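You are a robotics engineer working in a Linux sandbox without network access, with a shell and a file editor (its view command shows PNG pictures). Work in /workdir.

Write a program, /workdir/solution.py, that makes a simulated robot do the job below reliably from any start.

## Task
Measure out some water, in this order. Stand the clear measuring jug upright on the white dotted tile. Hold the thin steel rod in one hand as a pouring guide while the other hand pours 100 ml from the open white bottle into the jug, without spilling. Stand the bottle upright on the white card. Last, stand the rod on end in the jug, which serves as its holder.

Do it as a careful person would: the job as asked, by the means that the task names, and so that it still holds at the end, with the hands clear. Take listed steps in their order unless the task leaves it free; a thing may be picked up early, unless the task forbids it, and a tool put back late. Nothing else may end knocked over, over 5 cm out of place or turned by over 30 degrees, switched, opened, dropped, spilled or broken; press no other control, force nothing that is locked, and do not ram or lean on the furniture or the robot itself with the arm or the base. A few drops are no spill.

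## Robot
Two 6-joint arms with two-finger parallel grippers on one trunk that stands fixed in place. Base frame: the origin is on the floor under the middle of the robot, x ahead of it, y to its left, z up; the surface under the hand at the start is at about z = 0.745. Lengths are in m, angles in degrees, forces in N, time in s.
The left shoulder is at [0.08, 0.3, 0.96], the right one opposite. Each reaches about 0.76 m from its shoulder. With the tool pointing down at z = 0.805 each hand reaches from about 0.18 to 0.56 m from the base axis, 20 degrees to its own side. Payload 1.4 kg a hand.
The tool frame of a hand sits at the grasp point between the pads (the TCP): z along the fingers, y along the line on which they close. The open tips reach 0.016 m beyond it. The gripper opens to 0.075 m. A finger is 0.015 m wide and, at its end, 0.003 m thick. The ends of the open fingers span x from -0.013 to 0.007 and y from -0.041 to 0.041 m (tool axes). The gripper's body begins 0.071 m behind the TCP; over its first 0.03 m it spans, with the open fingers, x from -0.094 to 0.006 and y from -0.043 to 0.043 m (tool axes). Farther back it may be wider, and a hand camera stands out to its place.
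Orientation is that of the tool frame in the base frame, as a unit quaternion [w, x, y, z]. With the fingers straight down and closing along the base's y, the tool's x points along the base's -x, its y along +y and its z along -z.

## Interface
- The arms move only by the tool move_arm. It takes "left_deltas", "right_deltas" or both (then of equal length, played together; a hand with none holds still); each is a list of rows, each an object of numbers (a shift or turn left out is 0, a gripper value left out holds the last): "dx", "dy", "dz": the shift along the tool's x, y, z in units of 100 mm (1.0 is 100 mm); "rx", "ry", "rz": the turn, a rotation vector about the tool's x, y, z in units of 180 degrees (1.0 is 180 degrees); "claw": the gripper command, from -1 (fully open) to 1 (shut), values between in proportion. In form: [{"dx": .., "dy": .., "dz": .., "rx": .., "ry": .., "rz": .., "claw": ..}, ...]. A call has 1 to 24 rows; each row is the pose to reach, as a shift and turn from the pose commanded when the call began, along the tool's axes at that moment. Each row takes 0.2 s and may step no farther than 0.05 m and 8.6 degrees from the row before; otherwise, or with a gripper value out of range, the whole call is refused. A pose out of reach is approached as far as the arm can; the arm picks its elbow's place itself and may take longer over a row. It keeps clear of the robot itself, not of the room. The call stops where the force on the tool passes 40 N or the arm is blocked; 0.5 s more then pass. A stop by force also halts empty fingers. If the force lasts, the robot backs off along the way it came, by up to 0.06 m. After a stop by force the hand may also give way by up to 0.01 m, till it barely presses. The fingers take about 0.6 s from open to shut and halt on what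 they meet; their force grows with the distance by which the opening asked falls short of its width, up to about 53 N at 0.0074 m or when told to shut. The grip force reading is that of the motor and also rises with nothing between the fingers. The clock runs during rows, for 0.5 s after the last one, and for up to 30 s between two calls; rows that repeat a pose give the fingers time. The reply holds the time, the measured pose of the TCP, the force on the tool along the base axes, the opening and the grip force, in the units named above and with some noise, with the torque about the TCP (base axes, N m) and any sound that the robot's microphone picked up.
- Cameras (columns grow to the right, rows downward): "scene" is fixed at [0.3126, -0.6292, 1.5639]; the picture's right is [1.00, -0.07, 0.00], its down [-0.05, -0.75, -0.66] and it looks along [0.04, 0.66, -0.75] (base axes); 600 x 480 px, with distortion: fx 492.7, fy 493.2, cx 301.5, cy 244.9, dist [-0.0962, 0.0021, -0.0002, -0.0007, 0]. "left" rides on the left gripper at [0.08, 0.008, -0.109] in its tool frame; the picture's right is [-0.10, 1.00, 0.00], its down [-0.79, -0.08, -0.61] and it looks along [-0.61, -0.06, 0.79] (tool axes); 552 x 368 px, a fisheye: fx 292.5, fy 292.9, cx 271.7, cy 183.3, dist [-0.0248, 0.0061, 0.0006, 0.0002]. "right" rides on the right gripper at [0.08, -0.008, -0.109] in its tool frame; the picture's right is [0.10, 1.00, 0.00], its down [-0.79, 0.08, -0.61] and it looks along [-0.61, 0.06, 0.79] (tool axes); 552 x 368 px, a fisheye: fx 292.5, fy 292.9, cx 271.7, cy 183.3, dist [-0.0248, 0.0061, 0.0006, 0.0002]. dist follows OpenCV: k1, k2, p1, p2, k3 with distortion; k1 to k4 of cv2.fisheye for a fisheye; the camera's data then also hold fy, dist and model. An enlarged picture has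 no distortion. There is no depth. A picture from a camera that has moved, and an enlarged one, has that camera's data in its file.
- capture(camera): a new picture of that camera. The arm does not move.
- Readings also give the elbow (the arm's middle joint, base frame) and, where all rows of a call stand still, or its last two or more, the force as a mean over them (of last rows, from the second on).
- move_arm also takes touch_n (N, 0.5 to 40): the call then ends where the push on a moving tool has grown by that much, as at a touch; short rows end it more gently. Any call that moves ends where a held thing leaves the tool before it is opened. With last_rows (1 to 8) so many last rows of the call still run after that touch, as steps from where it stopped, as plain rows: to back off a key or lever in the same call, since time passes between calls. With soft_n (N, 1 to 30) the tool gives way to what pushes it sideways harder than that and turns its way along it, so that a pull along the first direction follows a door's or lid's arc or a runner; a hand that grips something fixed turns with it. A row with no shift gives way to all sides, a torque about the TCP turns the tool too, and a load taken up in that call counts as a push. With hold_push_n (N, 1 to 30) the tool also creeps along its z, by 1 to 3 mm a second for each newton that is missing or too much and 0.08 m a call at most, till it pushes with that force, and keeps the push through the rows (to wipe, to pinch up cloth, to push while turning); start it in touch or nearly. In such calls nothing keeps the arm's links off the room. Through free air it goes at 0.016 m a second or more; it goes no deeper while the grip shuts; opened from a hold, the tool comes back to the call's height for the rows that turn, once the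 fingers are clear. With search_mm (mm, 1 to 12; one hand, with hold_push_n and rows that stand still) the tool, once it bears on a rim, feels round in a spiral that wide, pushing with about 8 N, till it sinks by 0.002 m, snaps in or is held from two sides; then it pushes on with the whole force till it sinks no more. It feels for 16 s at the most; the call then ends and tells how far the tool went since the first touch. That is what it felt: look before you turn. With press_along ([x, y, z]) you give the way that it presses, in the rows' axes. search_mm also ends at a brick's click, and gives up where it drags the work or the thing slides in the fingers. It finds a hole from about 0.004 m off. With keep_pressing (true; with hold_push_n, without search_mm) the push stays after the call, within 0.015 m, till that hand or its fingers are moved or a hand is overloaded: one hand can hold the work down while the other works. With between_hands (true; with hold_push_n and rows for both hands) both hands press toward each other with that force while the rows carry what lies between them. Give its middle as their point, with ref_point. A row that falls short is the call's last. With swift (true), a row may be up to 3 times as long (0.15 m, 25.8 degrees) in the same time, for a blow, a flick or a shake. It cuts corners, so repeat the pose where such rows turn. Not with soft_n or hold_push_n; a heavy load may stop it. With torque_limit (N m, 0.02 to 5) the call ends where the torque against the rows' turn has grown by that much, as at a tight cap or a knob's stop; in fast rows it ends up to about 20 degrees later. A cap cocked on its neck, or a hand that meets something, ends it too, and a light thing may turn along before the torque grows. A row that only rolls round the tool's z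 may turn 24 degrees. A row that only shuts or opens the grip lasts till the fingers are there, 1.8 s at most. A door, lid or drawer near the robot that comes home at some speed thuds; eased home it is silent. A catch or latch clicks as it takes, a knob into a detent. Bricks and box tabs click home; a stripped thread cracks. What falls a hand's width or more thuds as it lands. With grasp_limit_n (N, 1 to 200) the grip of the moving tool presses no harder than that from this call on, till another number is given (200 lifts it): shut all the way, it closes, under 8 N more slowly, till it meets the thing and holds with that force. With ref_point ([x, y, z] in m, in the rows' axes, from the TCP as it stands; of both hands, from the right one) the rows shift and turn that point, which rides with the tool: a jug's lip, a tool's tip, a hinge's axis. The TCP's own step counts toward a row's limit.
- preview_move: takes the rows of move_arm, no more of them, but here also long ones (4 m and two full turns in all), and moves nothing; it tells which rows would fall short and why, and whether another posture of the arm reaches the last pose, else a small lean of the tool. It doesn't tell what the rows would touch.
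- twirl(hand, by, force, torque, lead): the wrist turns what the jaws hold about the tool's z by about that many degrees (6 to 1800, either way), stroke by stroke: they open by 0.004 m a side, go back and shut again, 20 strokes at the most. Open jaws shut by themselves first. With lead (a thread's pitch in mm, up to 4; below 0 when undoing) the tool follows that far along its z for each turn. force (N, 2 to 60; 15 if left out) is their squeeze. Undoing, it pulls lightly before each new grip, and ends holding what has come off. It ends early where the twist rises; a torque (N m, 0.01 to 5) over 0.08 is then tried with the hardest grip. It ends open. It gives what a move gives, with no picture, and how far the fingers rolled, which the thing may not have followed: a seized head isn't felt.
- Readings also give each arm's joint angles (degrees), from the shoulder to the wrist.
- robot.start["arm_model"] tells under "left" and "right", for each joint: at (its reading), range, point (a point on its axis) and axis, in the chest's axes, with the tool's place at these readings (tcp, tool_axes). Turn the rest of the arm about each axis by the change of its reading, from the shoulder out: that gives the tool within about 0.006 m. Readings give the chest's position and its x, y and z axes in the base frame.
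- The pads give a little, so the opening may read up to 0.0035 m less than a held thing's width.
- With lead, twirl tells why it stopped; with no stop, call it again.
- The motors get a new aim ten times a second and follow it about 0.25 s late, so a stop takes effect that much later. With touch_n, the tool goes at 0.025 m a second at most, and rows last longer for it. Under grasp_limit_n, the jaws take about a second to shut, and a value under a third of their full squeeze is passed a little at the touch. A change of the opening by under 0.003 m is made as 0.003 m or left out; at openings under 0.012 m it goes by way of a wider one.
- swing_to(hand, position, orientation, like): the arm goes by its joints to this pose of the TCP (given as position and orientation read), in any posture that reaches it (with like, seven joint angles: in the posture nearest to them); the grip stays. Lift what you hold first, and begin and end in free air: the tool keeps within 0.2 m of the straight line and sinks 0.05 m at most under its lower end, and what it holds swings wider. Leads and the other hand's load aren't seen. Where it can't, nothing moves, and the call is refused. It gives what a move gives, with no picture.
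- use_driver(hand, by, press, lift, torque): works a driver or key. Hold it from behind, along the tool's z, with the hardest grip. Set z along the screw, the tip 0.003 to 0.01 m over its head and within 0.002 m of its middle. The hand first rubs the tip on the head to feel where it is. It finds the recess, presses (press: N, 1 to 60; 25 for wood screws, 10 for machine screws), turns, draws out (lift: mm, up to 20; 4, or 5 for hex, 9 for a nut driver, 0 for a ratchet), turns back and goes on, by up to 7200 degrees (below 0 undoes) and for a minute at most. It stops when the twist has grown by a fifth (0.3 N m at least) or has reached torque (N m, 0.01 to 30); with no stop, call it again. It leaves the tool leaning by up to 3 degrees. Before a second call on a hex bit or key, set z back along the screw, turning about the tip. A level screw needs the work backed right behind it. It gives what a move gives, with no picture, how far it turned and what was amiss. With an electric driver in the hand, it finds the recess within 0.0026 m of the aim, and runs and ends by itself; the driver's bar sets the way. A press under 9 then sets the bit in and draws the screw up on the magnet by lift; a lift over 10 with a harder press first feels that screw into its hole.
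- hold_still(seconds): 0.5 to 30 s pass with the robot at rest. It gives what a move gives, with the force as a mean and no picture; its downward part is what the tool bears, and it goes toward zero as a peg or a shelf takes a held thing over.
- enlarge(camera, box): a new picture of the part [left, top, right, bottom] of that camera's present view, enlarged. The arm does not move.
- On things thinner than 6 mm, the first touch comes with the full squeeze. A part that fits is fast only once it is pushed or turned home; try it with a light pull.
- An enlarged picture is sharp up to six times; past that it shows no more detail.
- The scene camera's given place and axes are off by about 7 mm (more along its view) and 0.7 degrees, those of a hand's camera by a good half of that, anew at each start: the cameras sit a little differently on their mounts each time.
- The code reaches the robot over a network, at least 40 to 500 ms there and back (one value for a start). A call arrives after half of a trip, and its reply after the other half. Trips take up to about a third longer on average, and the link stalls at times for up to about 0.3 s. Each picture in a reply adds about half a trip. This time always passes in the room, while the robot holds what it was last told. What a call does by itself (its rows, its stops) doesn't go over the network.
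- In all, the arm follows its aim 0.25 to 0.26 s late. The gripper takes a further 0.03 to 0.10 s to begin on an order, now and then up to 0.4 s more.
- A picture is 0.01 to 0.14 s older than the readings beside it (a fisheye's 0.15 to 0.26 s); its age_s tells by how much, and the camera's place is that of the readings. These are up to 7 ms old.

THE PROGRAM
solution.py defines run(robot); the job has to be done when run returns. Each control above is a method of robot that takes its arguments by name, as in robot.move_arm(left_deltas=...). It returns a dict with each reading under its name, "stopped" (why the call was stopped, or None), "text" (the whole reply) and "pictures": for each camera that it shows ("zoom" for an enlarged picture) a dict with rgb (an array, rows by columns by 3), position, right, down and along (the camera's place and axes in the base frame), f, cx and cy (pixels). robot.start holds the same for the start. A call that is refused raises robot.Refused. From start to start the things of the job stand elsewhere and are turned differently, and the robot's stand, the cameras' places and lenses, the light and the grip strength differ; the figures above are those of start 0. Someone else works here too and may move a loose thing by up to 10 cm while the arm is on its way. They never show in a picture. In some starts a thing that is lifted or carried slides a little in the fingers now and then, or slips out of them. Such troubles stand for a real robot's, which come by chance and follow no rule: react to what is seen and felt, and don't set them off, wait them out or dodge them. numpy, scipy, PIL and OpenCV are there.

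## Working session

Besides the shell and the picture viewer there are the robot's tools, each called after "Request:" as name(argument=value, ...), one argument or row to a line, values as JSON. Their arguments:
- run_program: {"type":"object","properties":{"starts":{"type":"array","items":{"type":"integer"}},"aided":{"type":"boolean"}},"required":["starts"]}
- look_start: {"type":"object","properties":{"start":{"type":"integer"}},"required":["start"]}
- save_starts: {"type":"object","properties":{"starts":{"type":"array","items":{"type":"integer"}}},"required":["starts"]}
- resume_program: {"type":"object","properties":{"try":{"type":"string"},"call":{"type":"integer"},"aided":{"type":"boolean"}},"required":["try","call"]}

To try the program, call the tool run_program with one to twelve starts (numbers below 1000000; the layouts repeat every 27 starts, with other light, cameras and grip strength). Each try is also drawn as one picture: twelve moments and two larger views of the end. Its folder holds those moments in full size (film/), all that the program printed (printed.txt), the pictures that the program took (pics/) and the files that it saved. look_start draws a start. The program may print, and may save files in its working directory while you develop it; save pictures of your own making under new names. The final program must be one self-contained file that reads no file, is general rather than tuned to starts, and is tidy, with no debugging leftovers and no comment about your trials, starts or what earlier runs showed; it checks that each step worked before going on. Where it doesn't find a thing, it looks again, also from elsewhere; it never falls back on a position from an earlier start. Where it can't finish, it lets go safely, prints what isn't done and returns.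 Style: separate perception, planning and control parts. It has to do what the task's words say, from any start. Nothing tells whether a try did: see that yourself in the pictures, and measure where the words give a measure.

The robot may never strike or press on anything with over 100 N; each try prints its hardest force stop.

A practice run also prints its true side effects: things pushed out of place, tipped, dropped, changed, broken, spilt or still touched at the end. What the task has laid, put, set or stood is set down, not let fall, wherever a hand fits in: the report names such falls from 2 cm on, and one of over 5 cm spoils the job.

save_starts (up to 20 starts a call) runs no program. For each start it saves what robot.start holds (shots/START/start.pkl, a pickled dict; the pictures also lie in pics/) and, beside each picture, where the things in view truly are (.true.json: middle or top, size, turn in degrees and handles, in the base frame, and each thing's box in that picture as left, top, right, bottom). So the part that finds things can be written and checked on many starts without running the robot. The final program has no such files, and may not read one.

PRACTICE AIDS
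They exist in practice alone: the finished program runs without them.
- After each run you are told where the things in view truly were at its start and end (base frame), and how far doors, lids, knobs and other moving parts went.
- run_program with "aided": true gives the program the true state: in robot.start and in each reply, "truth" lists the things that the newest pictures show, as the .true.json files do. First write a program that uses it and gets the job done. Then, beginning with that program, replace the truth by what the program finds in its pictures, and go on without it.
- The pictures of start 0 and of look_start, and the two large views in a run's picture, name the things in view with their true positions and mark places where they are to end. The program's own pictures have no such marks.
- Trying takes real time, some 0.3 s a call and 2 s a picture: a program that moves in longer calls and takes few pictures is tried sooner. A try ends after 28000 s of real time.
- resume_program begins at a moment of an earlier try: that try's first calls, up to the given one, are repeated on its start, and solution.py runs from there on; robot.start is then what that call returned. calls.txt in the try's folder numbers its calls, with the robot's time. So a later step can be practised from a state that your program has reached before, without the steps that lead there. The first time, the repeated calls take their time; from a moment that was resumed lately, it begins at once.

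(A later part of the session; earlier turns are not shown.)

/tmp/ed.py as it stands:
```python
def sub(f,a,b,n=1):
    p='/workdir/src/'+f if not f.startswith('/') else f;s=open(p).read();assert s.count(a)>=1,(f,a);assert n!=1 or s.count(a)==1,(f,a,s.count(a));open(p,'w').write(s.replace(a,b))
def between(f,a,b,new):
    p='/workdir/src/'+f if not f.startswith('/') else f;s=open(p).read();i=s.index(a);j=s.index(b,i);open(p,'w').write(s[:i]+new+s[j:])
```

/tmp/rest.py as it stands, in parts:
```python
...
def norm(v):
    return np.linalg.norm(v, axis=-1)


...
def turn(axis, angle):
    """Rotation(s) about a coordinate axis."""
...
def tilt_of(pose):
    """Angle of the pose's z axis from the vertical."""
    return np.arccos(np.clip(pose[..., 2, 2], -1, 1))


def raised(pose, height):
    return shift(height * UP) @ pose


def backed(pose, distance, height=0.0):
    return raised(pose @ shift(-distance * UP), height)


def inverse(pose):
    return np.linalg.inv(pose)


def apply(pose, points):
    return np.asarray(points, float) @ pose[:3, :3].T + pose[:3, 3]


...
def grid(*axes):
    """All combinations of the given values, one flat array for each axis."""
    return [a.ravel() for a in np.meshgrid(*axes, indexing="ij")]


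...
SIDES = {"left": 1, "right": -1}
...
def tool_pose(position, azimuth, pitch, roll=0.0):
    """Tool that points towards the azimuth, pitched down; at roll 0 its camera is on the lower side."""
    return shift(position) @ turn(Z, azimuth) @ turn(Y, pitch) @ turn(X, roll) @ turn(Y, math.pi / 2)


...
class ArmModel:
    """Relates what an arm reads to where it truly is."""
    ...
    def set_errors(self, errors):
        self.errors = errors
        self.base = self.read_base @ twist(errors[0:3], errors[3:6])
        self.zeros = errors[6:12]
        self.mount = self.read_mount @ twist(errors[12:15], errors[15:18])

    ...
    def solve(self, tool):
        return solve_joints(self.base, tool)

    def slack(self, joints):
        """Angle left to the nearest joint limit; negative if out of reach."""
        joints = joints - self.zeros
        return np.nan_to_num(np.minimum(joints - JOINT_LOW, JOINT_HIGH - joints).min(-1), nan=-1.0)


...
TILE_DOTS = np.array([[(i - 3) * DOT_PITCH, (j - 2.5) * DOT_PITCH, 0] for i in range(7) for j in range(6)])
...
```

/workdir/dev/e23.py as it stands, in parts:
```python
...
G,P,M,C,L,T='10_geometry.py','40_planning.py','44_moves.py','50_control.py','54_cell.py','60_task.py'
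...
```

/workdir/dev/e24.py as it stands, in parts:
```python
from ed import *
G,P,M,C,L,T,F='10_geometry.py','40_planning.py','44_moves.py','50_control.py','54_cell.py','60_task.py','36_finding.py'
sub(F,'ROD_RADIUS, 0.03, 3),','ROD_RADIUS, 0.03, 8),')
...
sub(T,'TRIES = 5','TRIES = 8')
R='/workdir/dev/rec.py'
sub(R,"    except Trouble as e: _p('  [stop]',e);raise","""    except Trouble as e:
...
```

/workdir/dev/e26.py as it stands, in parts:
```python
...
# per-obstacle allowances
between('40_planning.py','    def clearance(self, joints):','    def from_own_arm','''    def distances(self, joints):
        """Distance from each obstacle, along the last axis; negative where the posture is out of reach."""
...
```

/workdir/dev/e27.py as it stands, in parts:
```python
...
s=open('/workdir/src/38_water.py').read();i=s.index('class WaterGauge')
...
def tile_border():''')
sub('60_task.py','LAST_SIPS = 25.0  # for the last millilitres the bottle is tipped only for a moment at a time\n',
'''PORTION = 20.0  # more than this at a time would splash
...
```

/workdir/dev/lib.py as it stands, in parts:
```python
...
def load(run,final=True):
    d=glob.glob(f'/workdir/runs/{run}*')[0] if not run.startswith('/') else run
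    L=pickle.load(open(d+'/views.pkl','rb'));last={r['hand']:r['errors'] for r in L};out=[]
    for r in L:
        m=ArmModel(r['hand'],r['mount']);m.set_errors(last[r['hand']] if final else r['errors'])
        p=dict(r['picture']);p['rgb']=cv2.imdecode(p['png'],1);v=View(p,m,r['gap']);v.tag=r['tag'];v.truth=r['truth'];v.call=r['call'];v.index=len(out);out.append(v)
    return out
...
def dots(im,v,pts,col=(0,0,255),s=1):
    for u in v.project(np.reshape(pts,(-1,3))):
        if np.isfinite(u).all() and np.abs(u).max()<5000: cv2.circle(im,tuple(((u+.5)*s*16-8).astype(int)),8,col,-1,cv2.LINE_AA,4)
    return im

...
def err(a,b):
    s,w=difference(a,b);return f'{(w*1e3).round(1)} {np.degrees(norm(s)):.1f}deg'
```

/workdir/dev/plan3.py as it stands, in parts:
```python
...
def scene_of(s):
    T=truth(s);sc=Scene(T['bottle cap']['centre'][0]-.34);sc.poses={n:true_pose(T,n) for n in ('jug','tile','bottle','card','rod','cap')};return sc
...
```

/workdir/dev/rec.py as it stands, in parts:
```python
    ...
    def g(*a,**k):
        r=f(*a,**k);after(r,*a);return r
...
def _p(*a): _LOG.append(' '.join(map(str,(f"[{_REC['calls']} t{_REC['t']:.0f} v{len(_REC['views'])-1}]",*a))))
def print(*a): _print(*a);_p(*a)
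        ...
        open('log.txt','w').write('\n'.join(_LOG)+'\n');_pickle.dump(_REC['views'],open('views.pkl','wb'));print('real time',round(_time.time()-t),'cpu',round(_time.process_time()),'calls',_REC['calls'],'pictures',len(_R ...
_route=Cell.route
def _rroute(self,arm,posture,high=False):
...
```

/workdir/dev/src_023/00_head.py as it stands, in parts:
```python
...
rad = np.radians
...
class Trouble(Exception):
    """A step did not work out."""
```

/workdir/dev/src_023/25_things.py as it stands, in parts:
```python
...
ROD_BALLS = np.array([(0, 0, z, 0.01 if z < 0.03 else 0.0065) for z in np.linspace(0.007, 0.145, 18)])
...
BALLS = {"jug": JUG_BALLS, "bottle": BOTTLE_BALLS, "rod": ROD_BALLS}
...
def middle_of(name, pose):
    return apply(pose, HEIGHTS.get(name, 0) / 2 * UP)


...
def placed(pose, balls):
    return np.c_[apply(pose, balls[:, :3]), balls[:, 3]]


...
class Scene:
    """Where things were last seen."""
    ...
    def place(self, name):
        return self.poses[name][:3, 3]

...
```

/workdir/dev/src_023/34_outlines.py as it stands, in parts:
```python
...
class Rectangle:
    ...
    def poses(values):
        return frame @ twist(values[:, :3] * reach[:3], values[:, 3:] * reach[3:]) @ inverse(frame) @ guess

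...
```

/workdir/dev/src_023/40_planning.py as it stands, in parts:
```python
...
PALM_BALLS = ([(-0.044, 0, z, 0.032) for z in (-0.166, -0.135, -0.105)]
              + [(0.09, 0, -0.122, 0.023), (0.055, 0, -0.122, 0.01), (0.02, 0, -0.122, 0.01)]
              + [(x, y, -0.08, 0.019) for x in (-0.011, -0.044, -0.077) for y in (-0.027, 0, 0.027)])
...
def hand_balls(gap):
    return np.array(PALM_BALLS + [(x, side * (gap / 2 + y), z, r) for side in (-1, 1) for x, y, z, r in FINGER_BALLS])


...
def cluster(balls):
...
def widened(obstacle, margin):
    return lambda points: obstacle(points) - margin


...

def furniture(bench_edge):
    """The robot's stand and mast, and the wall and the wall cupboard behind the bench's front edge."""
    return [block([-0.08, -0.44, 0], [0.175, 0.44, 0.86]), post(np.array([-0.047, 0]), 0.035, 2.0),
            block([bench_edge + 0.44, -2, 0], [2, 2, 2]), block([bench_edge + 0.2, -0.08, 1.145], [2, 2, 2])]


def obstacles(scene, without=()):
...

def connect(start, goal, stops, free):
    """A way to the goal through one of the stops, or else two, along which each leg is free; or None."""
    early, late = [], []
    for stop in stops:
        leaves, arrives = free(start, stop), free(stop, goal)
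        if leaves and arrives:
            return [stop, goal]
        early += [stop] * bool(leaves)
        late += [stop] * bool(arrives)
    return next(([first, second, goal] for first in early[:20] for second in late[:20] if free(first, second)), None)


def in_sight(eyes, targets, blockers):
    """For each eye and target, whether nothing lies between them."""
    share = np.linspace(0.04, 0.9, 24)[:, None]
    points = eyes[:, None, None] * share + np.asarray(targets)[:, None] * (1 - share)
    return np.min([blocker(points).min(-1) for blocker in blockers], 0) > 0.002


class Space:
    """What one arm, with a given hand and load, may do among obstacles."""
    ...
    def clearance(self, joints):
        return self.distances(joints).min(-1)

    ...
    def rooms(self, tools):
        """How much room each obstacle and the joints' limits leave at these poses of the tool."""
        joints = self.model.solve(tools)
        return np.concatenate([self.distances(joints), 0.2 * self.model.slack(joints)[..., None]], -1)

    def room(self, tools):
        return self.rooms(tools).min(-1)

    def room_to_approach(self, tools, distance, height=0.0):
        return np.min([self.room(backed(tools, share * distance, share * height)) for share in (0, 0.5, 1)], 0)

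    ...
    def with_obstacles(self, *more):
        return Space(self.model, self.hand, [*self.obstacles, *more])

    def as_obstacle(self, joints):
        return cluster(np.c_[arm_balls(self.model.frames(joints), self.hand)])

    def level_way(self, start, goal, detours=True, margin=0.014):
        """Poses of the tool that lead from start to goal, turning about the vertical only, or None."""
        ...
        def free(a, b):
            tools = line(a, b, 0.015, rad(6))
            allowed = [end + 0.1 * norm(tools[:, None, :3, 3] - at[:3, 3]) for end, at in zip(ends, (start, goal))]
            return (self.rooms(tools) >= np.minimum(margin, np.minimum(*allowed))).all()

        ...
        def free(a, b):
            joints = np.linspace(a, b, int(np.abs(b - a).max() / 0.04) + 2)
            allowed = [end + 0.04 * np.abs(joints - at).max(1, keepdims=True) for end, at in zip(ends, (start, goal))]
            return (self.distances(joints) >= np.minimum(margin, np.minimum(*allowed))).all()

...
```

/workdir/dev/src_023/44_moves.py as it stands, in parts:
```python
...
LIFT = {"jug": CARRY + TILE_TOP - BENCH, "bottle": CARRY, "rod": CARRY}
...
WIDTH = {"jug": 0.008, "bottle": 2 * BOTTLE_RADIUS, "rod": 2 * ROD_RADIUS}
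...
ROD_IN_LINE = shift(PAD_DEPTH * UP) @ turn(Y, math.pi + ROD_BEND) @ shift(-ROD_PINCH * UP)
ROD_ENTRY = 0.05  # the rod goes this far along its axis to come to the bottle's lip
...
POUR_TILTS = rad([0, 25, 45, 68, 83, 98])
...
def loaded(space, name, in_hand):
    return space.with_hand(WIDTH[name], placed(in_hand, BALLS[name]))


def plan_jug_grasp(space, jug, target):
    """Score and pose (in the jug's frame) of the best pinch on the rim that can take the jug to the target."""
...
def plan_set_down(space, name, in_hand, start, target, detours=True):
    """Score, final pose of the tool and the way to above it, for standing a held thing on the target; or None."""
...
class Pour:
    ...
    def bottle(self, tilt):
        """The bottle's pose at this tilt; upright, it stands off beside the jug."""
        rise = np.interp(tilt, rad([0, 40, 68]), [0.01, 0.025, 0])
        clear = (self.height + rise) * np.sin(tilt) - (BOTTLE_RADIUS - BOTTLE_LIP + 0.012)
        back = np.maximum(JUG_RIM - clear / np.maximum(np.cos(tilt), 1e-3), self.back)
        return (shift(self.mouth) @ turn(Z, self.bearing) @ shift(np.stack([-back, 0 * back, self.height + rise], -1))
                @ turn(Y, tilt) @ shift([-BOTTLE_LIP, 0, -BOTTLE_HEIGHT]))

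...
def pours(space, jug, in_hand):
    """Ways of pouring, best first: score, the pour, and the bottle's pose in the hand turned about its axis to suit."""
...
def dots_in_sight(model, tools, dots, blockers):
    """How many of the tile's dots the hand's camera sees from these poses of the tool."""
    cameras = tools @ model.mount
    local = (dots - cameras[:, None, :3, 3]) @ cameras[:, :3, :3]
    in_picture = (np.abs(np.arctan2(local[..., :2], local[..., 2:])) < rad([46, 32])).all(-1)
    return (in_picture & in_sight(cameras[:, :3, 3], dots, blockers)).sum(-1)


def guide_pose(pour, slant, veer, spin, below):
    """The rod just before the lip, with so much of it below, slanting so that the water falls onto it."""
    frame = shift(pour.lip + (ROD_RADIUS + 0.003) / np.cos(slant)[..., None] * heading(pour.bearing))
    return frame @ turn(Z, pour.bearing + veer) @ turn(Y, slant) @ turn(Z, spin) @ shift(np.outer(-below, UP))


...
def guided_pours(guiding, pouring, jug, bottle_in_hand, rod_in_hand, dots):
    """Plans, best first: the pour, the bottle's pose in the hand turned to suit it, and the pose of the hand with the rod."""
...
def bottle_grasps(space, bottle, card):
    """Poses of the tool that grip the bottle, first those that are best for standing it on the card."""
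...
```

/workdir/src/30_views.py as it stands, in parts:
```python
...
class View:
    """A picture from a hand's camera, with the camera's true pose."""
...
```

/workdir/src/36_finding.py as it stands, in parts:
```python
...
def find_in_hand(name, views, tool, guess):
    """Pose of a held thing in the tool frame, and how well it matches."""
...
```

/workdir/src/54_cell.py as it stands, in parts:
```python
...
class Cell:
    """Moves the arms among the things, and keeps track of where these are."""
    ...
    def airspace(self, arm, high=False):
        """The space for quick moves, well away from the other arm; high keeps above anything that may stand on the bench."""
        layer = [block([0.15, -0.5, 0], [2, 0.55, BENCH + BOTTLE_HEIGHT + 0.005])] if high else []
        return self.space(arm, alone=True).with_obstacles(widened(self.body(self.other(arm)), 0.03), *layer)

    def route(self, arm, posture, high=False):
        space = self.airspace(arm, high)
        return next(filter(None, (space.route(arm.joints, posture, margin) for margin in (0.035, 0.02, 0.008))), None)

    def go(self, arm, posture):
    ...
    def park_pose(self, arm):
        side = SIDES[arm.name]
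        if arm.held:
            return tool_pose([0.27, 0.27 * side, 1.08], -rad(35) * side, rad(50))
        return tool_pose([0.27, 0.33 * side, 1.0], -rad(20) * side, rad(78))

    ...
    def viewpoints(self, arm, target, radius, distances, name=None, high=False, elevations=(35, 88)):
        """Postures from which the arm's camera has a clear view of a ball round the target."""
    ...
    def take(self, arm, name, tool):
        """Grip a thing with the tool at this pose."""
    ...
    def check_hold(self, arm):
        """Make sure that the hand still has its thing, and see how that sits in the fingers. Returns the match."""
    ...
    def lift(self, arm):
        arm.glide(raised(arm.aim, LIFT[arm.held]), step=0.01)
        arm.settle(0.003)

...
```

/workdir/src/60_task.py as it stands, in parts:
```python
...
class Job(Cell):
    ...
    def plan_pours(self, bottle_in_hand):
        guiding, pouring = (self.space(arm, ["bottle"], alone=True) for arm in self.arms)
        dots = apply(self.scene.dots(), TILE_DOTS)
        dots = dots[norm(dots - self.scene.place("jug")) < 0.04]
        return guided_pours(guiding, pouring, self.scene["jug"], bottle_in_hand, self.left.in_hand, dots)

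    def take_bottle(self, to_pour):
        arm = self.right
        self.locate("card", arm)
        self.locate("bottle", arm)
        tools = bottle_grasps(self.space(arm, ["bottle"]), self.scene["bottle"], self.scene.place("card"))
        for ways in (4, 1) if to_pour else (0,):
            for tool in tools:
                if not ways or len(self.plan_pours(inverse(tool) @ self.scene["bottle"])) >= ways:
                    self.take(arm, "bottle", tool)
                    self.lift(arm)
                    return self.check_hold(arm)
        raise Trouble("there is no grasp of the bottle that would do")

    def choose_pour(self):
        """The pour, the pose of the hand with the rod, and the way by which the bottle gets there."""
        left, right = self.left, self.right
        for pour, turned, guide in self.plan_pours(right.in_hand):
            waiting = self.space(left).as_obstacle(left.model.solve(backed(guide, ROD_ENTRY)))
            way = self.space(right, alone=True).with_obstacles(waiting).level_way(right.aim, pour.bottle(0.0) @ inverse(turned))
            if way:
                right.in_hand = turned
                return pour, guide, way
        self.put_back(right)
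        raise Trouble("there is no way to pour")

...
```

View /workdir/dev/a.png

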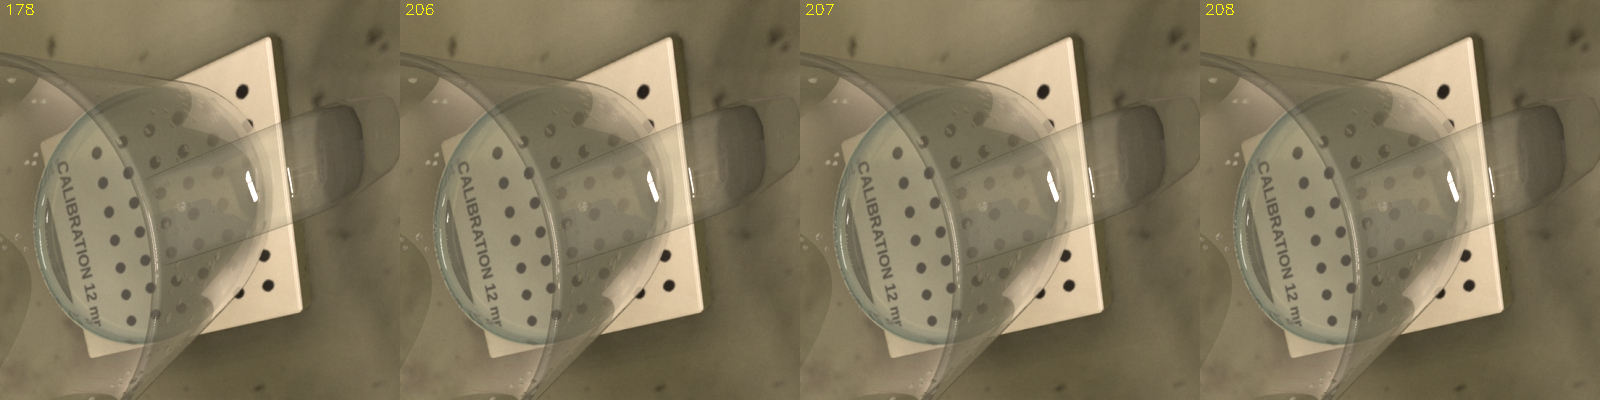

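```bash
cd /workdir/dev && cat plan4.py; cat > q46.py <<'E'
from lib import *
import time
d='/workdir/runs/025_start131';L=pickle.load(open(d+'/views.pkl','rb'))
M={}
for r in L: m=M[r['hand']]=ArmModel(r['hand'],r['mount']);m.set_errors(r['errors'])
for i in (89,99,109,110):
    r=L[i];S=Scene(r['edge'],dict(r['scene']));H=r['held']
    sp={n:Space(M[n],np.vstack([hand_balls(WIDTH[H[n][0]]),placed(H[n][1],BALLS[H[n][0]])]),obstacles(S,['bottle'])) for n in M}
    D=apply(S.dots(),TILE_DOTS);D=D[norm(D-S.place('jug'))<.04]
    P=pours(sp['right'],S['jug'],H['right'][1]);G=guided_pours(sp['left'],sp['right'],S['jug'],H['right'][1],H['left'][1],D)
    print(i,len(P),len(G),[(round(np.degrees(p.bearing)),p.back) for p,_,_ in G],'start room',sp['right'].rooms(H['right'][2]).round(3))
    for pour,turned,guide in G:
        w=sp['left'].as_obstacle(M['left'].solve(backed(guide,ROD_ENTRY)));s=sp['right'].with_obstacles(w);goal=pour.bottle(0.0)@inverse(turned)
        print('  ',s.room(goal).round(3),[bool(s.level_way(H['right'][2],goal)) for _ in range(2)],np.degrees(M['right'].solve(H['right'][2])).round(),np.degrees(M['right'].solve(goal)).round())
E
python3 q46.py
```

```text
from plan3 import *
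def arm_ob(h,tool,gap,name=None,ih=None):
    s=Space(M[h],hand_balls(gap),[]);s=loaded(s,name,ih) if name else s
    return s.as_obstacle(M[h].solve(tool))
def whole(sc):
    t=time.time();out=[]
    J={h:plan_jug_grasp(sp(h,sc,['jug']),sc['jug'],sc.place('tile')) for h in SIDES}
    if not any(J.values()): return ['JUG FAIL']
    h=max(J,key=lambda h:J[h][0]+.3*(h=='left') if J[h] else 0);g=J[h][1];Q=plan_set_down(sp(h,sc,['jug']),'jug',inverse(g),raised(sc["jug"],LIFT["jug"])@g,sc.place('tile'))
    if Q is None: return ['JUGWAY FAIL']
    sc.poses['jug']=Q[1]@inverse(g);out+=[h[0]]
    S=sp('left',sc,['rod']);R=plan_rod_raising(S,sc['rod'])
    if R is None:
        Q=plan_rod_shift(S,sc);out+=['shift', 'FAIL' if Q is None else f'{norm(difference(Q[0],Q[1])[1]):.2f}']
    del sc.poses['rod']
    S=sp('right',sc,['bottle']);Ts=bottle_grasps(S,sc['bottle'],sc.place('card'))
    if not Ts: return out+['GRASP FAIL']
    bp=sc.poses.pop('bottle');dots=apply(sc.dots(),TILE_DOTS);dots=dots[norm(dots-sc.place('jug'))<.04]
    best=None
    for k,T in enumerate(Ts):
        P=guided_pours(sp('left',sc,[],False),sp('right',sc,[],False),sc['jug'],inverse(T)@bp,ROD_IN_LINE,dots)
        if best is None or len(P)>len(best[1]): best=(T,P,k)
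        if len(P)>=3: break
    T,P,k=best;out+=[f'grasp#{k} {np.degrees(math.asin(-T[2,2])):.0f} {"up" if T[2,0]>0 else "dn"} n{len(P)}']
    if not P: return out+['POUR FAIL']
    pour,b2,G=P[0];rod=G@ROD_IN_LINE;out+=[f'bearing {np.degrees(pour.bearing):.0f} slant {np.degrees(tilt_of(rod)):.0f}']
    L=loaded(sp('left',sc,[],False),'rod',ROD_IN_LINE);out+=[f'entry {L.room(line(G,backed(G,ROD_ENTRY))).min():.3f}']
    S=loaded(sp('right',sc,[],False),'bottle',b2).with_obstacles(arm_ob('left',backed(G,ROD_ENTRY),.011,'rod',ROD_IN_LINE))
    up=pour.bottle(0.)@inverse(b2);w=S.level_way(raised(T,CARRY),up);out+=['way',len(w) if w else 'FAIL']
    Q=plan_set_down(S,'bottle',b2,up,sc.place('card'));out+=['card',f'{Q[0]:.1f} {len(Q[2])}' if Q else 'FAIL']
    sc.poses['bottle']=shift(sc.place('card'))
    Q=plan_rod_rest(sp('left',sc),sc['jug'],ROD_IN_LINE)
    if Q is None: out+=['rest FAIL']
    else:
        a,r=np.array(Q)@ROD_IN_LINE;top=apply(r,[0,0,.143]);out+=[f'rest lean {np.degrees(tilt_of(r)):.0f}/{np.degrees(tilt_of(a)):.0f} gap {JUG_RIM-ROD_RADIUS-norm((top-sc.place("jug"))[:2]):.3f}']
    return out+[f'{time.time()-t:.1f}s']
if __name__=='__main__':
  for s in (map(int,sys.argv[1:]) if len(sys.argv)>1 else range(27)): print(s,*whole(scene_of(s)),flush=True)
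89 18 7 [(110, np.float64(-0.012)), (110, np.float64(0.003)), (100, np.float64(0.003)), (100, np.float64(-0.012)), (110, np.float64(0.003)), (110, np.float64(-0.012)), (110, np.float64(0.018))] start room [0.251 0.195 0.033 0.147 0.254 0.17  0.147 0.108 0.425 0.065 0.021 0.11 ]
   0.012 [True, True] [ 16.  22. 140. -47.   9.  -4.] [ 11.   5. 151. -27.  48. -30.]
   0.011 [True, True] [ 16.  22. 140. -47.   9.  -4.] [ 11.   7. 152. -29.  48. -30.]
   0.011 [True, True] [ 16.  22. 140. -47.   9.  -4.] [ 15.   0. 161. -39.  36. -20.]
   0.012 [True, True] [ 16.  22. 140. -47.   9.  -4.] [ 15.  -2. 161. -37.  36. -20.]
   0.011 [True, True] [ 16.  22. 140. -47.   9.  -4.] [  9.   9. 146. -18.  54. -41.]
   0.012 [True, True] [ 16.  22. 140. -47.   9.  -4.] [  9.   7. 146. -16.  54. -41.]
   0.011 [True, True] [ 16.  22. 140. -47.   9.  -4.] [ 11.   8. 152. -31.  48. -30.]
99 18 7 [(110, np.float64(-0.012)), (100, np.float64(0.003)), (110, np.float64(0.003)), (100, np.float64(-0.012)), (110, np.float64(0.003)), (110, np.float64(-0.012)), (110, np.float64(0.018))] start room [0.254 0.197 0.027 0.15  0.255 0.171 0.147 0.105 0.426 0.066 0.023 0.114]
   0.012 [True, True] [ 16.  23. 139. -45.   9.  -4.] [ 11.   5. 151. -27.  48. -30.]
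   0.011 [True, True] [ 16.  23. 139. -45.   9.  -4.] [ 15.   0. 161. -39.  36. -20.]
   0.011 [True, True] [ 16.  23. 139. -45.   9.  -4.] [ 11.   7. 152. -29.  48. -30.]
   0.012 [True, True] [ 16.  23. 139. -45.   9.  -4.] [ 15.  -2. 161. -37.  36. -20.]
   0.011 [True, True] [ 16.  23. 139. -45.   9.  -4.] [  9.   9. 146. -18.  54. -41.]
   0.012 [True, True] [ 16.  23. 139. -45.   9.  -4.] [  9.   7. 146. -16.  54. -41.]
   0.011 [True, True] [ 16.  23. 139. -45.   9.  -4.] [ 11.   8. 152. -31.  48. -30.]
109 18 7 [(110, np.float64(-0.012)), (100, np.float64(0.003)), (110, np.float64(0.003)), (100, np.float64(-0.012)), (110, np.float64(0.003)), (110, np.float64(-0.012)), (110, np.float64(0.018))] start room [0.256 0.198 0.029 0.149 0.253 0.166 0.141 0.105 0.427 0.069 0.023 0.115]
   0.012 [True, True] [ 18.  23. 138. -46.   3.  -1.] [ 11.   5. 151. -27.  48. -30.]
   0.011 [True, True] [ 18.  23. 138. -46.   3.  -1.] [ 15.   0. 161. -39.  36. -20.]
   0.011 [True, True] [ 18.  23. 138. -46.   3.  -1.] [ 11.   7. 152. -29.  48. -30.]
   0.012 [True, True] [ 18.  23. 138. -46.   3.  -1.] [ 15.  -2. 161. -37.  36. -20.]
   0.011 [True, True] [ 18.  23. 138. -46.   3.  -1.] [  9.   9. 146. -18.  54. -41.]
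   0.012 [True, True] [ 18.  23. 138. -46.   3.  -1.] [  9.   7. 146. -16.  54. -41.]
   0.011 [True, True] [ 18.  23. 138. -46.   3.  -1.] [ 11.   8. 152. -31.  48. -30.]
110 18 4 [(100, np.float64(0.003)), (110, np.float64(0.003)), (100, np.float64(-0.012)), (110, np.float64(-0.012))] start room [0.256 0.198 0.03  0.15  0.253 0.168 0.14  0.106 0.427 0.069 0.023 0.115]
   0.011 [True, True] [ 18.  23. 138. -46.   3.  -1.] [ 16.   0. 160. -37.  35. -21.]
   0.011 [True, True] [ 18.  23. 138. -46.   3.  -1.] [ 12.   6. 151. -27.  46. -31.]
   0.012 [True, True] [ 18.  23. 138. -46.   3.  -1.] [ 13.   0. 156. -28.  44. -29.]
   0.012 [True, True] [ 18.  23. 138. -46.   3.  -1.] [ 10.   7. 145. -15.  53. -41.]
```

```bash
cd /workdir/dev && cat > q46.py <<'E'
from lib import *
import time
d='/workdir/runs/025_start131';L=pickle.load(open(d+'/views.pkl','rb'))
M={}
for r in L: m=M[r['hand']]=ArmModel(r['hand'],r['mount']);m.set_errors(r['errors'])
for i in (89,99,109):
    r=L[i];S=Scene(r['edge'],dict(r['scene']));H=r['held']
    p=dict(r['picture']);p['rgb']=cv2.imdecode(p['png'],1);v=View(p,M['right'],r['gap']);ih,m=find_in_hand('bottle',[v],v.tool,H['right'][1]);print(i,err(ih,H['right'][1]),m)
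    sp={n:Space(M[n],np.vstack([hand_balls(WIDTH[H[n][0]]),placed(H[n][1],BALLS[H[n][0]])]),obstacles(S,['bottle'])) for n in M}
    D=apply(S.dots(),TILE_DOTS);D=D[norm(D-S.place('jug'))<.04]
    P=pours(sp['right'],S['jug'],ih);G=guided_pours(sp['left'],sp['right'],S['jug'],ih,H['left'][1],D)
    print(i,len(P),len(G),[(round(np.degrees(p.bearing)),float(p.back)) for p,_,_ in G],[(round(np.degrees(p.bearing)),float(p.back),round(float(s),1)) for s,p,_ in P])
    for pour,turned,guide in G:
        w=sp['left'].as_obstacle(M['left'].solve(backed(guide,ROD_ENTRY)));s=sp['right'].with_obstacles(w);goal=pour.bottle(0.0)@inverse(turned)
        print('  ',s.room(goal).round(3),bool(s.level_way(H['right'][2],goal)),np.degrees(M['left'].solve(guide)).round(),np.degrees(tilt_of(guide@H['left'][1])).round(),loaded(sp['left'],'rod',H['left'][1]).rooms(guide).round(3))
print(S.bench_edge,list(S.poses),np.degrees(tilt_of(H['left'][1])),H['left'][1])
E
python3 q46.py
```

```text
89 [35.7  0.9  1.4] 2.0deg 0.3907246666430496
89 17 0 [] [(100, 0.003, 1.8), (100, 0.018, 1.8), (100, 0.018, 1.8), (110, -0.012, 1.8), (100, -0.012, 1.8), (90, 0.018, 1.7), (110, 0.018, 1.7), (110, 0.003, 1.6), (110, -0.012, 1.6), (100, -0.012, 1.6), (110, 0.018, 1.6), (100, 0.003, 1.5), (110, 0.003, 1.5), (90, 0.003, 1.5), (90, 0.018, 1.4), (90, -0.012, 1.3), (90, 0.003, 1.2)]
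99 [-0.3  0.3 -0.6] 1.7deg 0.38418637728279526
99 18 0 [] [(90, 0.018, 1.9), (100, 0.018, 1.9), (110, 0.018, 1.9), (90, 0.003, 1.9), (100, 0.003, 1.9), (110, 0.003, 1.9), (110, -0.012, 1.9), (100, -0.012, 1.9), (90, 0.018, 1.9), (110, 0.018, 1.9), (100, 0.018, 1.9), (100, 0.003, 1.9), (110, 0.003, 1.9), (100, -0.012, 1.8), (110, -0.012, 1.8), (90, 0.003, 1.8), (90, -0.012, 1.8), (90, -0.012, 1.7)]
109 [-0.3  1.1 -1.3] 1.3deg 0.35544121201743095
109 18 4 [(100, 0.003), (110, 0.003), (100, -0.012), (110, -0.012)] [(100, 0.018, 1.9), (110, 0.018, 1.9), (90, 0.003, 1.9), (100, 0.003, 1.9), (110, 0.003, 1.9), (100, 0.003, 1.9), (110, 0.003, 1.9), (90, 0.003, 1.9), (90, -0.012, 1.9), (110, -0.012, 1.9), (100, -0.012, 1.9), (100, 0.018, 1.9), (110, 0.018, 1.9), (90, 0.018, 1.9), (110, -0.012, 1.8), (100, -0.012, 1.8), (90, 0.018, 1.8), (90, -0.012, 1.8)]
   0.008 True [-33.   6. 104.  39. -28. -52.] 42.0 [0.266 0.177 0.151 0.137 0.22  0.258 0.018 0.135 0.373 0.006 0.044 0.155]
   0.008 True [-35.  -0. 112.  33. -21. -64.] 42.0 [0.241 0.199 0.151 0.144 0.2   0.289 0.05  0.135 0.377 0.006 0.037 0.174]
   0.009 True [-31.   5. 104.  45. -27. -63.] 42.0 [0.255 0.188 0.157 0.137 0.224 0.258 0.018 0.141 0.362 0.021 0.049 0.134]
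   0.009 True [-32.   9. 102.  41. -35. -30.] 42.0 [0.276 0.144 0.148 0.121 0.229 0.244 0.004 0.132 0.382 0.007 0.046 0.148]
0.2520000000000001 ['tile', 'card', 'cap', 'jug'] 166.1448353630404 [[-0.9709  0.0003 -0.2395  0.0353]
 [ 0.      1.      0.0014 -0.001 ]
 [ 0.2395  0.0013 -0.9709  0.1362]
 [ 0.      0.      0.      1.    ]]
```

```bash
cd /workdir/dev && cat > q47.py <<'E'
from lib import *
import time
d='/workdir/runs/025_start131';L=pickle.load(open(d+'/views.pkl','rb'))
M={}
for r in L: m=M[r['hand']]=ArmModel(r['hand'],r['mount']);m.set_errors(r['errors'])
r=L[88];S=Scene(r['edge'],dict(r['scene']));H=r['held']
sp={n:Space(M[n],hand_balls(.011),obstacles(S,['bottle'])) for n in M}
D=apply(S.dots(),TILE_DOTS);D=D[norm(D-S.place('jug'))<.04]
for T in bottle_grasps(sp['right'],S['bottle'],S.place('card')):
    ih=inverse(T)@S['bottle'];o=[]
    for a in (-2,0,2):
        t=time.time();G=guided_pours(sp['left'],sp['right'],S['jug'],turn(Y,rad(a))@ih,H['left'][1],D);o.append((len(G),len(pours(sp['right'],S['jug'],turn(Y,rad(a))@ih))))
    print(f'pitch {np.degrees(math.asin(-T[2,2])):.0f}',"up" if T[2,0]>0 else "dn",o,f'{time.time()-t:.1f}s')
T=bottle_grasps(sp['right'],S['bottle'],S.place('card'))[0]
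ih=L[99]['held']['right'][1];s,pour,turned=[p for p in pours(sp['right'],S['jug'],ih) if abs(p[1].bearing-rad(100))<.01][0]
slant, veer, spin, below = grid(rad([18, 26, 34, 42,50]), rad([-54,-36, -18, 0, 18, 36,54]), rad(np.arange(0, 360, 15)), (0.072,0.084, 0.096,0.108))
rods = guide_pose(pour, slant, veer, spin, below);tools = rods @ inverse(H['left'][1]);pr=loaded(sp['right'],'bottle',turned)
others = [pr.as_obstacle(j) for j in pr.model.solve(pour.bottle(POUR_TILTS) @ inverse(turned))]
r1=loaded(sp['left'],'rod',H['left'][1]).room_to_approach(tools,ROD_ENTRY);r2=sp['left'].with_obstacles(*others).room(tools);R=np.minimum(r1,r2)
for k in np.argsort(-R)[:25]:
    b=[others[3], others[-1], cluster(placed(rods[k], ROD_BALLS)),cluster(placed(tools[k], hand_balls(WIDTH["rod"])[len(PALM_BALLS):]))]
    print(np.degrees([slant[k],veer[k],spin[k]]).round(),below[k],r1[k].round(3),r2[k].round(3),[int(dots_in_sight(M['left'],tools[k][None],D,bb)[0]) for bb in (b,b[:1],b[1:2],b[2:3],b[3:])])
E
python3 q47.py
```

```text
pitch 25 dn [(4, 18), (7, 18), (8, 18)] 2.1s
pitch 20 dn [(8, 18), (8, 18), (8, 17)] 2.2s
pitch 30 dn [(1, 16), (4, 18), (4, 18)] 3.0s
pitch 38 dn [(0, 12), (0, 12), (0, 14)] 2.5s
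pitch 15 dn [(8, 18), (8, 18), (8, 18)] 2.2s
pitch 35 up [(1, 2), (1, 2), (0, 0)] 0.2s
pitch 25 up [(6, 6), (6, 6), (6, 6)] 1.3s
[ 50. -18. 255.] 0.072 0.015 0.016 [0, 0, 0, 0, 0]
[ 50. -18. 240.] 0.072 0.015 0.018 [0, 0, 0, 0, 0]
[ 42. -18. 285.] 0.072 0.016 0.015 [23, 23, 23, 23, 23]
[ 50. -18. 225.] 0.072 0.015 0.019 [0, 0, 0, 0, 0]
[ 50. -18. 270.] 0.072 0.014 0.014 [10, 10, 10, 10, 10]
[ 50. -18. 285.] 0.072 0.013 0.013 [26, 26, 26, 26, 26]
[ 50. -18. 210.] 0.072 0.012 0.018 [0, 0, 0, 0, 0]
[ 42. -18. 270.] 0.072 0.016 0.011 [8, 8, 8, 8, 8]
[ 50. -18. 300.] 0.072 0.011 0.011 [28, 28, 28, 28, 28]
[ 42. -18. 345.] 0.072 0.01 0.011 [0, 28, 0, 25, 28]
[ 50.   0. 300.] 0.072 0.016 0.009 [28, 28, 28, 28, 28]
[ 42. -18. 210.] 0.072 0.016 0.009 [0, 0, 0, 0, 0]
[ 42. -18. 255.] 0.072 0.016 0.008 [0, 0, 0, 0, 0]
[ 50. -18. 315.] 0.072 0.01 0.008 [0, 28, 0, 28, 28]
[ 42. -18. 225.] 0.072 0.016 0.007 [0, 0, 0, 0, 0]
[ 50. -18. 195.] 0.072 0.007 0.013 [0, 0, 0, 0, 0]
[ 34. -18. 285.] 0.072 0.02 0.007 [19, 20, 19, 20, 20]
[ 42. -18. 240.] 0.072 0.016 0.007 [0, 0, 0, 0, 0]
[ 50. -18. 330.] 0.072 0.007 0.009 [0, 28, 0, 28, 28]
[ 42. -18. 285.] 0.084 0.006 0.007 [25, 25, 25, 25, 25]
[ 42. -18. 270.] 0.084 0.006 0.008 [10, 10, 10, 10, 10]
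[ 42. -18. 300.] 0.072 0.014 0.006 [6, 28, 6, 28, 28]
[ 42. -18. 330.] 0.072 0.013 0.005 [0, 28, 0, 28, 28]
[ 50.   0. 285.] 0.072 0.016 0.005 [26, 26, 26, 26, 26]
[ 42. -18. 210.] 0.084 0.006 0.005 [0, 0, 0, 0, 0]
```

```bash
cd /workdir/dev && cat > q48.py <<'E'
from plan3 import *
import lib
def connect2(start, goal, stops, free):
    trees = [[start]], [[goal]]
    for stop in stops:
        ways = []
        for tree in trees:
            near = sorted(tree[1:], key=lambda way: np.abs(way[-1] - stop).sum())[:2]
            ways.append(next(([*way, stop] for way in [tree[0], *near] if free(way[-1], stop)), None))
            tree += filter(None, ways[-1:])
        if all(ways):
            return ways[0][1:] + ways[1][-2::-1]
    return None
old=lib.connect
cases=[]
for run in ('025_start123','025_start114','025_start132','025_start131'):
    L=pickle.load(open('/workdir/runs/'+run+'/views.pkl','rb'));MM={}
    for r in L: m=MM[r['hand']]=ArmModel(r['hand'],r['mount']);m.set_errors(r['errors'])
    r=[r for r in L if r['scene'] and 'bottle' in r['scene'] and r['held']['left'][0]=='rod' and not r['held']['right'][0]][0];S=Scene(r['edge'],dict(r['scene']));H=r['held']
    other=Space(MM['left'],np.vstack([hand_balls(.011),placed(H['left'][1],ROD_BALLS)]),[]).as_obstacle(MM['left'].solve(H['left'][2]))
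    space=Space(MM['right'],hand_balls(.075),obstacles(S)+[widened(other,.03)])
    T=bottle_grasps(Space(MM['right'],hand_balls(.075),obstacles(S,['bottle'])),S['bottle'],S.place('card'))[0];goal=MM['right'].solve(backed(T,.06))
    V=space.viewpoints(middle_of('bottle',S['bottle']),.1,(.22,.45),rad([35,88]))
    for c,name in ((old,'old'),(connect2,'new')):
        lib.connect=c;t=time.time();res=[];ln=[]
        for s in V[:10]:
            for m in (0.035,0.02,0.008):
                R=space.route(s,goal,m)
                if R: break
            res.append(m if R else 0)
            if R: ln.append(np.abs(np.diff([s,*R],axis=0)).max(1).sum())
        print(run,name,res,np.round(ln,1),f'{time.time()-t:.0f}s',flush=True)
E
timeout 570 python3 q48.py
```

```text
025_start123 old [0.02, 0.008, 0.008, 0, 0.008, 0.02, 0.02, 0.008, 0.008, 0.008] [1.6 1.9 2.7 2.3 1.7 1.7 2.1 2.6 3. ] 23s
025_start123 new [0.02, 0.02, 0.008, 0.02, 0.02, 0.02, 0.008, 0.008, 0.008, 0.02] [1.6 2.2 2.2 4.1 2.2 1.5 1.3 3.1 1.9 2.6] 16s
025_start114 old [0.02, 0.008, 0.008, 0.02, 0.02, 0.008, 0.008, 0.008, 0.008, 0.008] [2.3 2.  2.1 2.9 2.1 2.1 2.3 2.  2.2 1.7] 27s
025_start114 new [0.02, 0.02, 0.02, 0.02, 0.02, 0.035, 0.02, 0.02, 0.035, 0.02] [2.1 1.9 2.1 2.3 1.6 2.3 2.2 2.6 3.4 1.7] 14s
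025_start132 old [0.02, 0.008, 0.008, 0.02, 0.035, 0.02, 0.02, 0.008, 0.02, 0.008] [1.7 2.3 2.5 1.9 1.7 2.1 2.1 2.5 2.7 2.8] 22s
025_start132 new [0.035, 0.035, 0.035, 0.02, 0.035, 0.02, 0.02, 0.02, 0.035, 0.035] [2.1 2.8 4.  2.1 1.8 2.2 2.9 2.6 2.3 2.7] 9s
025_start131 old [0.035, 0.008, 0.035, 0.035, 0.035, 0.035, 0.035, 0.02, 0.008, 0.035] [1.7 2.  2.  2.2 2.9 3.4 2.1 1.7 2.4 2.4] 12s
025_start131 new [0.035, 0.035, 0.035, 0.035, 0.035, 0.035, 0.035, 0.035, 0.035, 0.035] [1.7 3.  2.  2.9 2.8 2.4 2.5 2.1 3.2 4.4] 4s
```

```bash
cd /workdir/dev && python3 - <<'E'
from ed import *
between('40_planning.py','def connect(start, goal, stops, free):','def in_sight(','''def connect(start, goal, stops, free):
    """A way to the goal through some of the stops, along which each leg is free; or None."""
    trees = [[start]], [[goal]]  # the ways found so far from either end
    for stop in stops:
        ways = []
        for tree in trees:
            near = sorted(tree[1:], key=lambda way: np.abs(way[-1] - stop).sum())[:2]
            ways.append(next(([*way, stop] for way in [tree[0], *near] if free(way[-1], stop)), None))
            tree += filter(None, ways[-1:])
        if all(ways):
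            return ways[0][1:] + ways[1][-2::-1]
    return None


''')
sub('40_planning.py','''def furniture(bench_edge):''','''def brink(bench_edge):
    """Keeps a load over the bench. It bears only on the last of an arm's balls, which belongs to the load."""
    def distance(points):
        out = np.full(points.shape[:-1], np.inf)
        out[..., -1] = points[..., -1, 0] - bench_edge - 0.04
        return out
    return distance


def furniture(bench_edge):''')
sub('54_cell.py','''        space = self.airspace(arm, high)
        return next(filter(None, (space.route(arm.joints, posture, margin) for margin in (0.035, 0.02, 0.008))), None)
''','''        spaces = [self.airspace(arm, high)]
        if arm.held:
            spaces.insert(0, spaces[0].with_obstacles(brink(self.scene.bench_edge)))
        routes = (space.route(arm.joints, posture, margin) for margin in (0.035, 0.02, 0.008) for space in spaces)
        return next(filter(None, routes), None)
''')
sub('54_cell.py','tool_pose([0.27, 0.27 * side, 1.08], -rad(35) * side, rad(50))','tool_pose([self.scene.bench_edge + 0.1, 0.3 * side, 1.02], -rad(35) * side, rad(50))')
between('60_task.py','''        for ways in (4, 1) if to_pour else (0,):''','    def choose_pour(','''        tool = self.grasp_for_pouring(tools) if to_pour else next(iter(tools), None)
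        if tool is None:
            raise Trouble("there is no grasp of the bottle that would do")
        self.take(arm, "bottle", tool)
        self.lift(arm)
        self.check_hold(arm)

''')
sub('60_task.py','''    def take_bottle(self, to_pour):''','''    def grasp_for_pouring(self, tools):
        """The first of these grasps that leaves a choice of pours however the bottle sags in the fingers, or the next best."""
        best, most = None, 0
        for tool in tools:
            in_hand = inverse(tool) @ self.scene["bottle"]
            ways = sum(min(len(self.plan_pours(turn(Y, sag) @ in_hand)), 5) for sag in rad([-2.5, 2.5]))
            if ways > most:
                best, most = tool, ways
            if most == 10:
                break
        return best

    def take_bottle(self, to_pour):''')
between('/workdir/dev/rec.py','_route=Cell.route','_agrip=','''_sroute=Space.route
def _rroute(self,a,b,m):
    r=_sroute(self,a,b,m)
    if not r: _p('  no route',self.model.name,len(self.hand),len(self.obstacles),m,self.clearance([a,b]).round(3))
    return r
Space.route=_rroute
''')
E
cat plan3.py | head -30; cat > q49.py <<'E'
from plan4 import *
for s in range(27):
    sc=scene_of(s);o=[]
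    J={h:plan_jug_grasp(sp(h,sc,['jug']),sc['jug'],sc.place('tile')) for h in SIDES}
    h=max(J,key=lambda h:J[h][0]+.3*(h=='left') if J[h] else 0);g=J[h][1];Q=plan_set_down(sp(h,sc,['jug']),'jug',inverse(g),raised(sc["jug"],LIFT["jug"])@g,sc.place('tile'))
    sc.poses['jug']=Q[1]@inverse(g);del sc.poses['rod']
    P=tool_pose([sc.bench_edge+.1,.3,1.02],-rad(35),rad(50));L=loaded(sp('left',sc),'rod',ROD_IN_LINE);j=M['left'].solve(P)
    R=sp('right',sc,[],False).with_obstacles(widened(L.as_obstacle(j),.03));V=R.viewpoints(middle_of('rod',P@ROD_IN_LINE),.085,(.22,.45),rad([0,30]))
    bp=sc['bottle'];Ts=bottle_grasps(sp('right',sc,['bottle']),bp,sc.place('card'));del sc.poses['bottle'];D=apply(sc.dots(),TILE_DOTS);D=D[norm(D-sc.place('jug'))<.04]
    for T in Ts:
        G=[guided_pours(sp('left',sc,[],False),sp('right',sc,[],False),sc['jug'],turn(Y,rad(a))@inverse(T)@bp,ROD_IN_LINE,D) for a in (-2.5,2.5)];n=[len(x) for x in G]
        o.append(f'{np.degrees(math.asin(-T[2,2])):.0f}{"up" if T[2,0]>0 else "dn"}{n}')
        if min(n)>=5: break
    F=L.with_obstacles(brink(sc.bench_edge));g=(G[0] or G[1]);rt=[]
    if g: rt=[(lambda r:r and len(r))(F.route(j,M['left'].solve(backed(g[0][2],ROD_ENTRY)),m)) for m in (.035,.02)]
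    print(s,f'edge {sc.bench_edge:.2f} clear {L.clearance(j):.3f} slack {np.degrees(M["left"].slack(j)):.0f} views {len(V)}',*o,rt,flush=True)
E
timeout 575 python3 q49.py
```

```text
from lib import *
from common import truth
import time
def scene_of(s):
    T=truth(s);sc=Scene(T['bottle cap']['centre'][0]-.34);sc.poses={n:true_pose(T,n) for n in ('jug','tile','bottle','card','rod','cap')};return sc
_v=load('007')
M={h:[x.model for x in _v if x.model.name==h][0] for h in SIDES}
for m in M.values(): m.set_errors(np.zeros(18))
def park(h): return tool_pose([.27,.33*SIDES[h],1.0],-rad(20)*SIDES[h],rad(78))
def sp(h,sc,without=(),other=True):
    o='left' if h=='right' else 'right'
    return Space(M[h],hand_balls(.075),obstacles(sc,without)+[Space(M[o],hand_balls(.075),[]).as_obstacle(M[o].solve(park(o)))]*other)
if __name__=='__main__':
  for s in range(27):
    sc=scene_of(s);t=time.time()
    J={h:plan_jug_grasp(sp(h,sc,['jug']),sc['jug'],sc.place('tile')) for h in SIDES};out=[f"{h[0]}{J[h][0] if J[h] else 0:.1f}" for h in SIDES]
    h=max(J,key=lambda h:J[h][0] if J[h] else 0);g=J[h][1];_,tool,way=plan_set_down(sp(h,sc,['jug']),'jug',inverse(g),raised(sc['jug'],CARRY)@g,sc.place('tile'))
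    sc.poses['jug']=tool@inverse(g);out+=[f"yaw{np.degrees(yaw_of(sc['jug'])):4.0f} n{len(way)} {time.time()-t:.1f}s"];t=time.time()
    S=sp('left',sc,['rod']);R=plan_rod_raising(S,sc['rod'])
    if R is None:
        Q=plan_rod_shift(S,sc);out+=['shift',None if Q is None else f"{norm(difference(Q[0],Q[1])[1]):.2f} {np.degrees(norm(difference(Q[0],Q[1])[0])):.0f}"]
    out+=[f'{time.time()-t:.1f}s'];t=time.time()
    del sc.poses['rod']
    b=inverse(tool_pose([0,0,.08],0,rad(25)));S=sp('right',sc,['bottle'],False);P=pours(S,sc['jug'],b);out+=[len(P),f'{time.time()-t:.1f}s'];t=time.time()
    rod=shift([0,0,PAD_DEPTH+ROD_PINCH])@turn(Y,math.pi);dots=apply(sc['tile']@shift(-TILE_MIDDLE),TILE_DOTS);dots=dots[norm(dots-sc.place('jug'))<.04]
    F=[]
    for score,pour,bh in P[::2]:
        G=plan_guide(sp('left',sc,['bottle'],False),loaded(S,'bottle',bh),pour,bh,rod,dots)
        if G: F.append((score+G[0],score,pour,G))
    if F:
0 edge 0.24 clear 0.057 slack 32 views 441 25dn[8, 8] [2, 1]
1 edge 0.29 clear 0.057 slack 36 views 448 25dn[8, 8] [2, 1]
2 edge 0.34 clear 0.057 slack 37 views 478 25dn[8, 8] [2, 2]
3 edge 0.19 clear 0.057 slack 26 views 362 25dn[8, 8] [2, 1]
4 edge 0.24 clear 0.057 slack 32 views 439 25up[8, 8] [2, 2]
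5 edge 0.24 clear 0.057 slack 32 views 405 25dn[8, 8] [2, 1]
6 edge 0.29 clear 0.057 slack 36 views 484 25dn[8, 8] [2, 1]
7 edge 0.24 clear 0.057 slack 32 views 385 25dn[7, 8] [3, 2]
8 edge 0.39 clear 0.057 slack 36 views 521 25dn[8, 8] [2, 2]
9 edge 0.29 clear 0.057 slack 36 views 478 25dn[8, 8] [2, 2]
10 edge 0.29 clear 0.057 slack 36 views 446 25dn[8, 8] [2, 1]
11 edge 0.34 clear 0.057 slack 37 views 499 25dn[8, 8] [2, 1]
12 edge 0.24 clear 0.057 slack 32 views 384 25up[8, 8] [6, 2]
13 edge 0.24 clear 0.057 slack 32 views 429 25dn[8, 8] [3, 2]
14 edge 0.24 clear 0.057 slack 32 views 403 25dn[8, 8] [2, 2]
15 edge 0.19 clear 0.057 slack 26 views 299 25dn[8, 8] [4, 2]
16 edge 0.19 clear 0.057 slack 26 views 360 25up[8, 8] [None, 3]
17 edge 0.29 clear 0.057 slack 36 views 483 20dn[8, 8] [2, 2]
18 edge 0.29 clear 0.057 slack 36 views 463 25dn[8, 8] [2, 2]
19 edge 0.24 clear 0.057 slack 32 views 393 25dn[5, 8] [2, 2]
20 edge 0.19 clear 0.057 slack 26 views 341 25dn[8, 8] [3, 2]
21 edge 0.29 clear 0.057 slack 36 views 519 25dn[0, 4] 20dn[0, 8] 30dn[0, 0] 38dn[0, 0] 15dn[6, 8] [None, 2]
22 edge 0.24 clear 0.057 slack 32 views 441 25dn[8, 8] [3, 2]
23 edge 0.24 clear 0.057 slack 32 views 400 25dn[8, 8] [2, 2]
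24 edge 0.29 clear 0.057 slack 36 views 449 25dn[8, 8] [2, 2]
25 edge 0.19 clear 0.057 slack 26 views 330 25dn[8, 8] [2, 2]
26 edge 0.29 clear 0.057 slack 36 views 497 25dn[8, 8] [2, 1]
```

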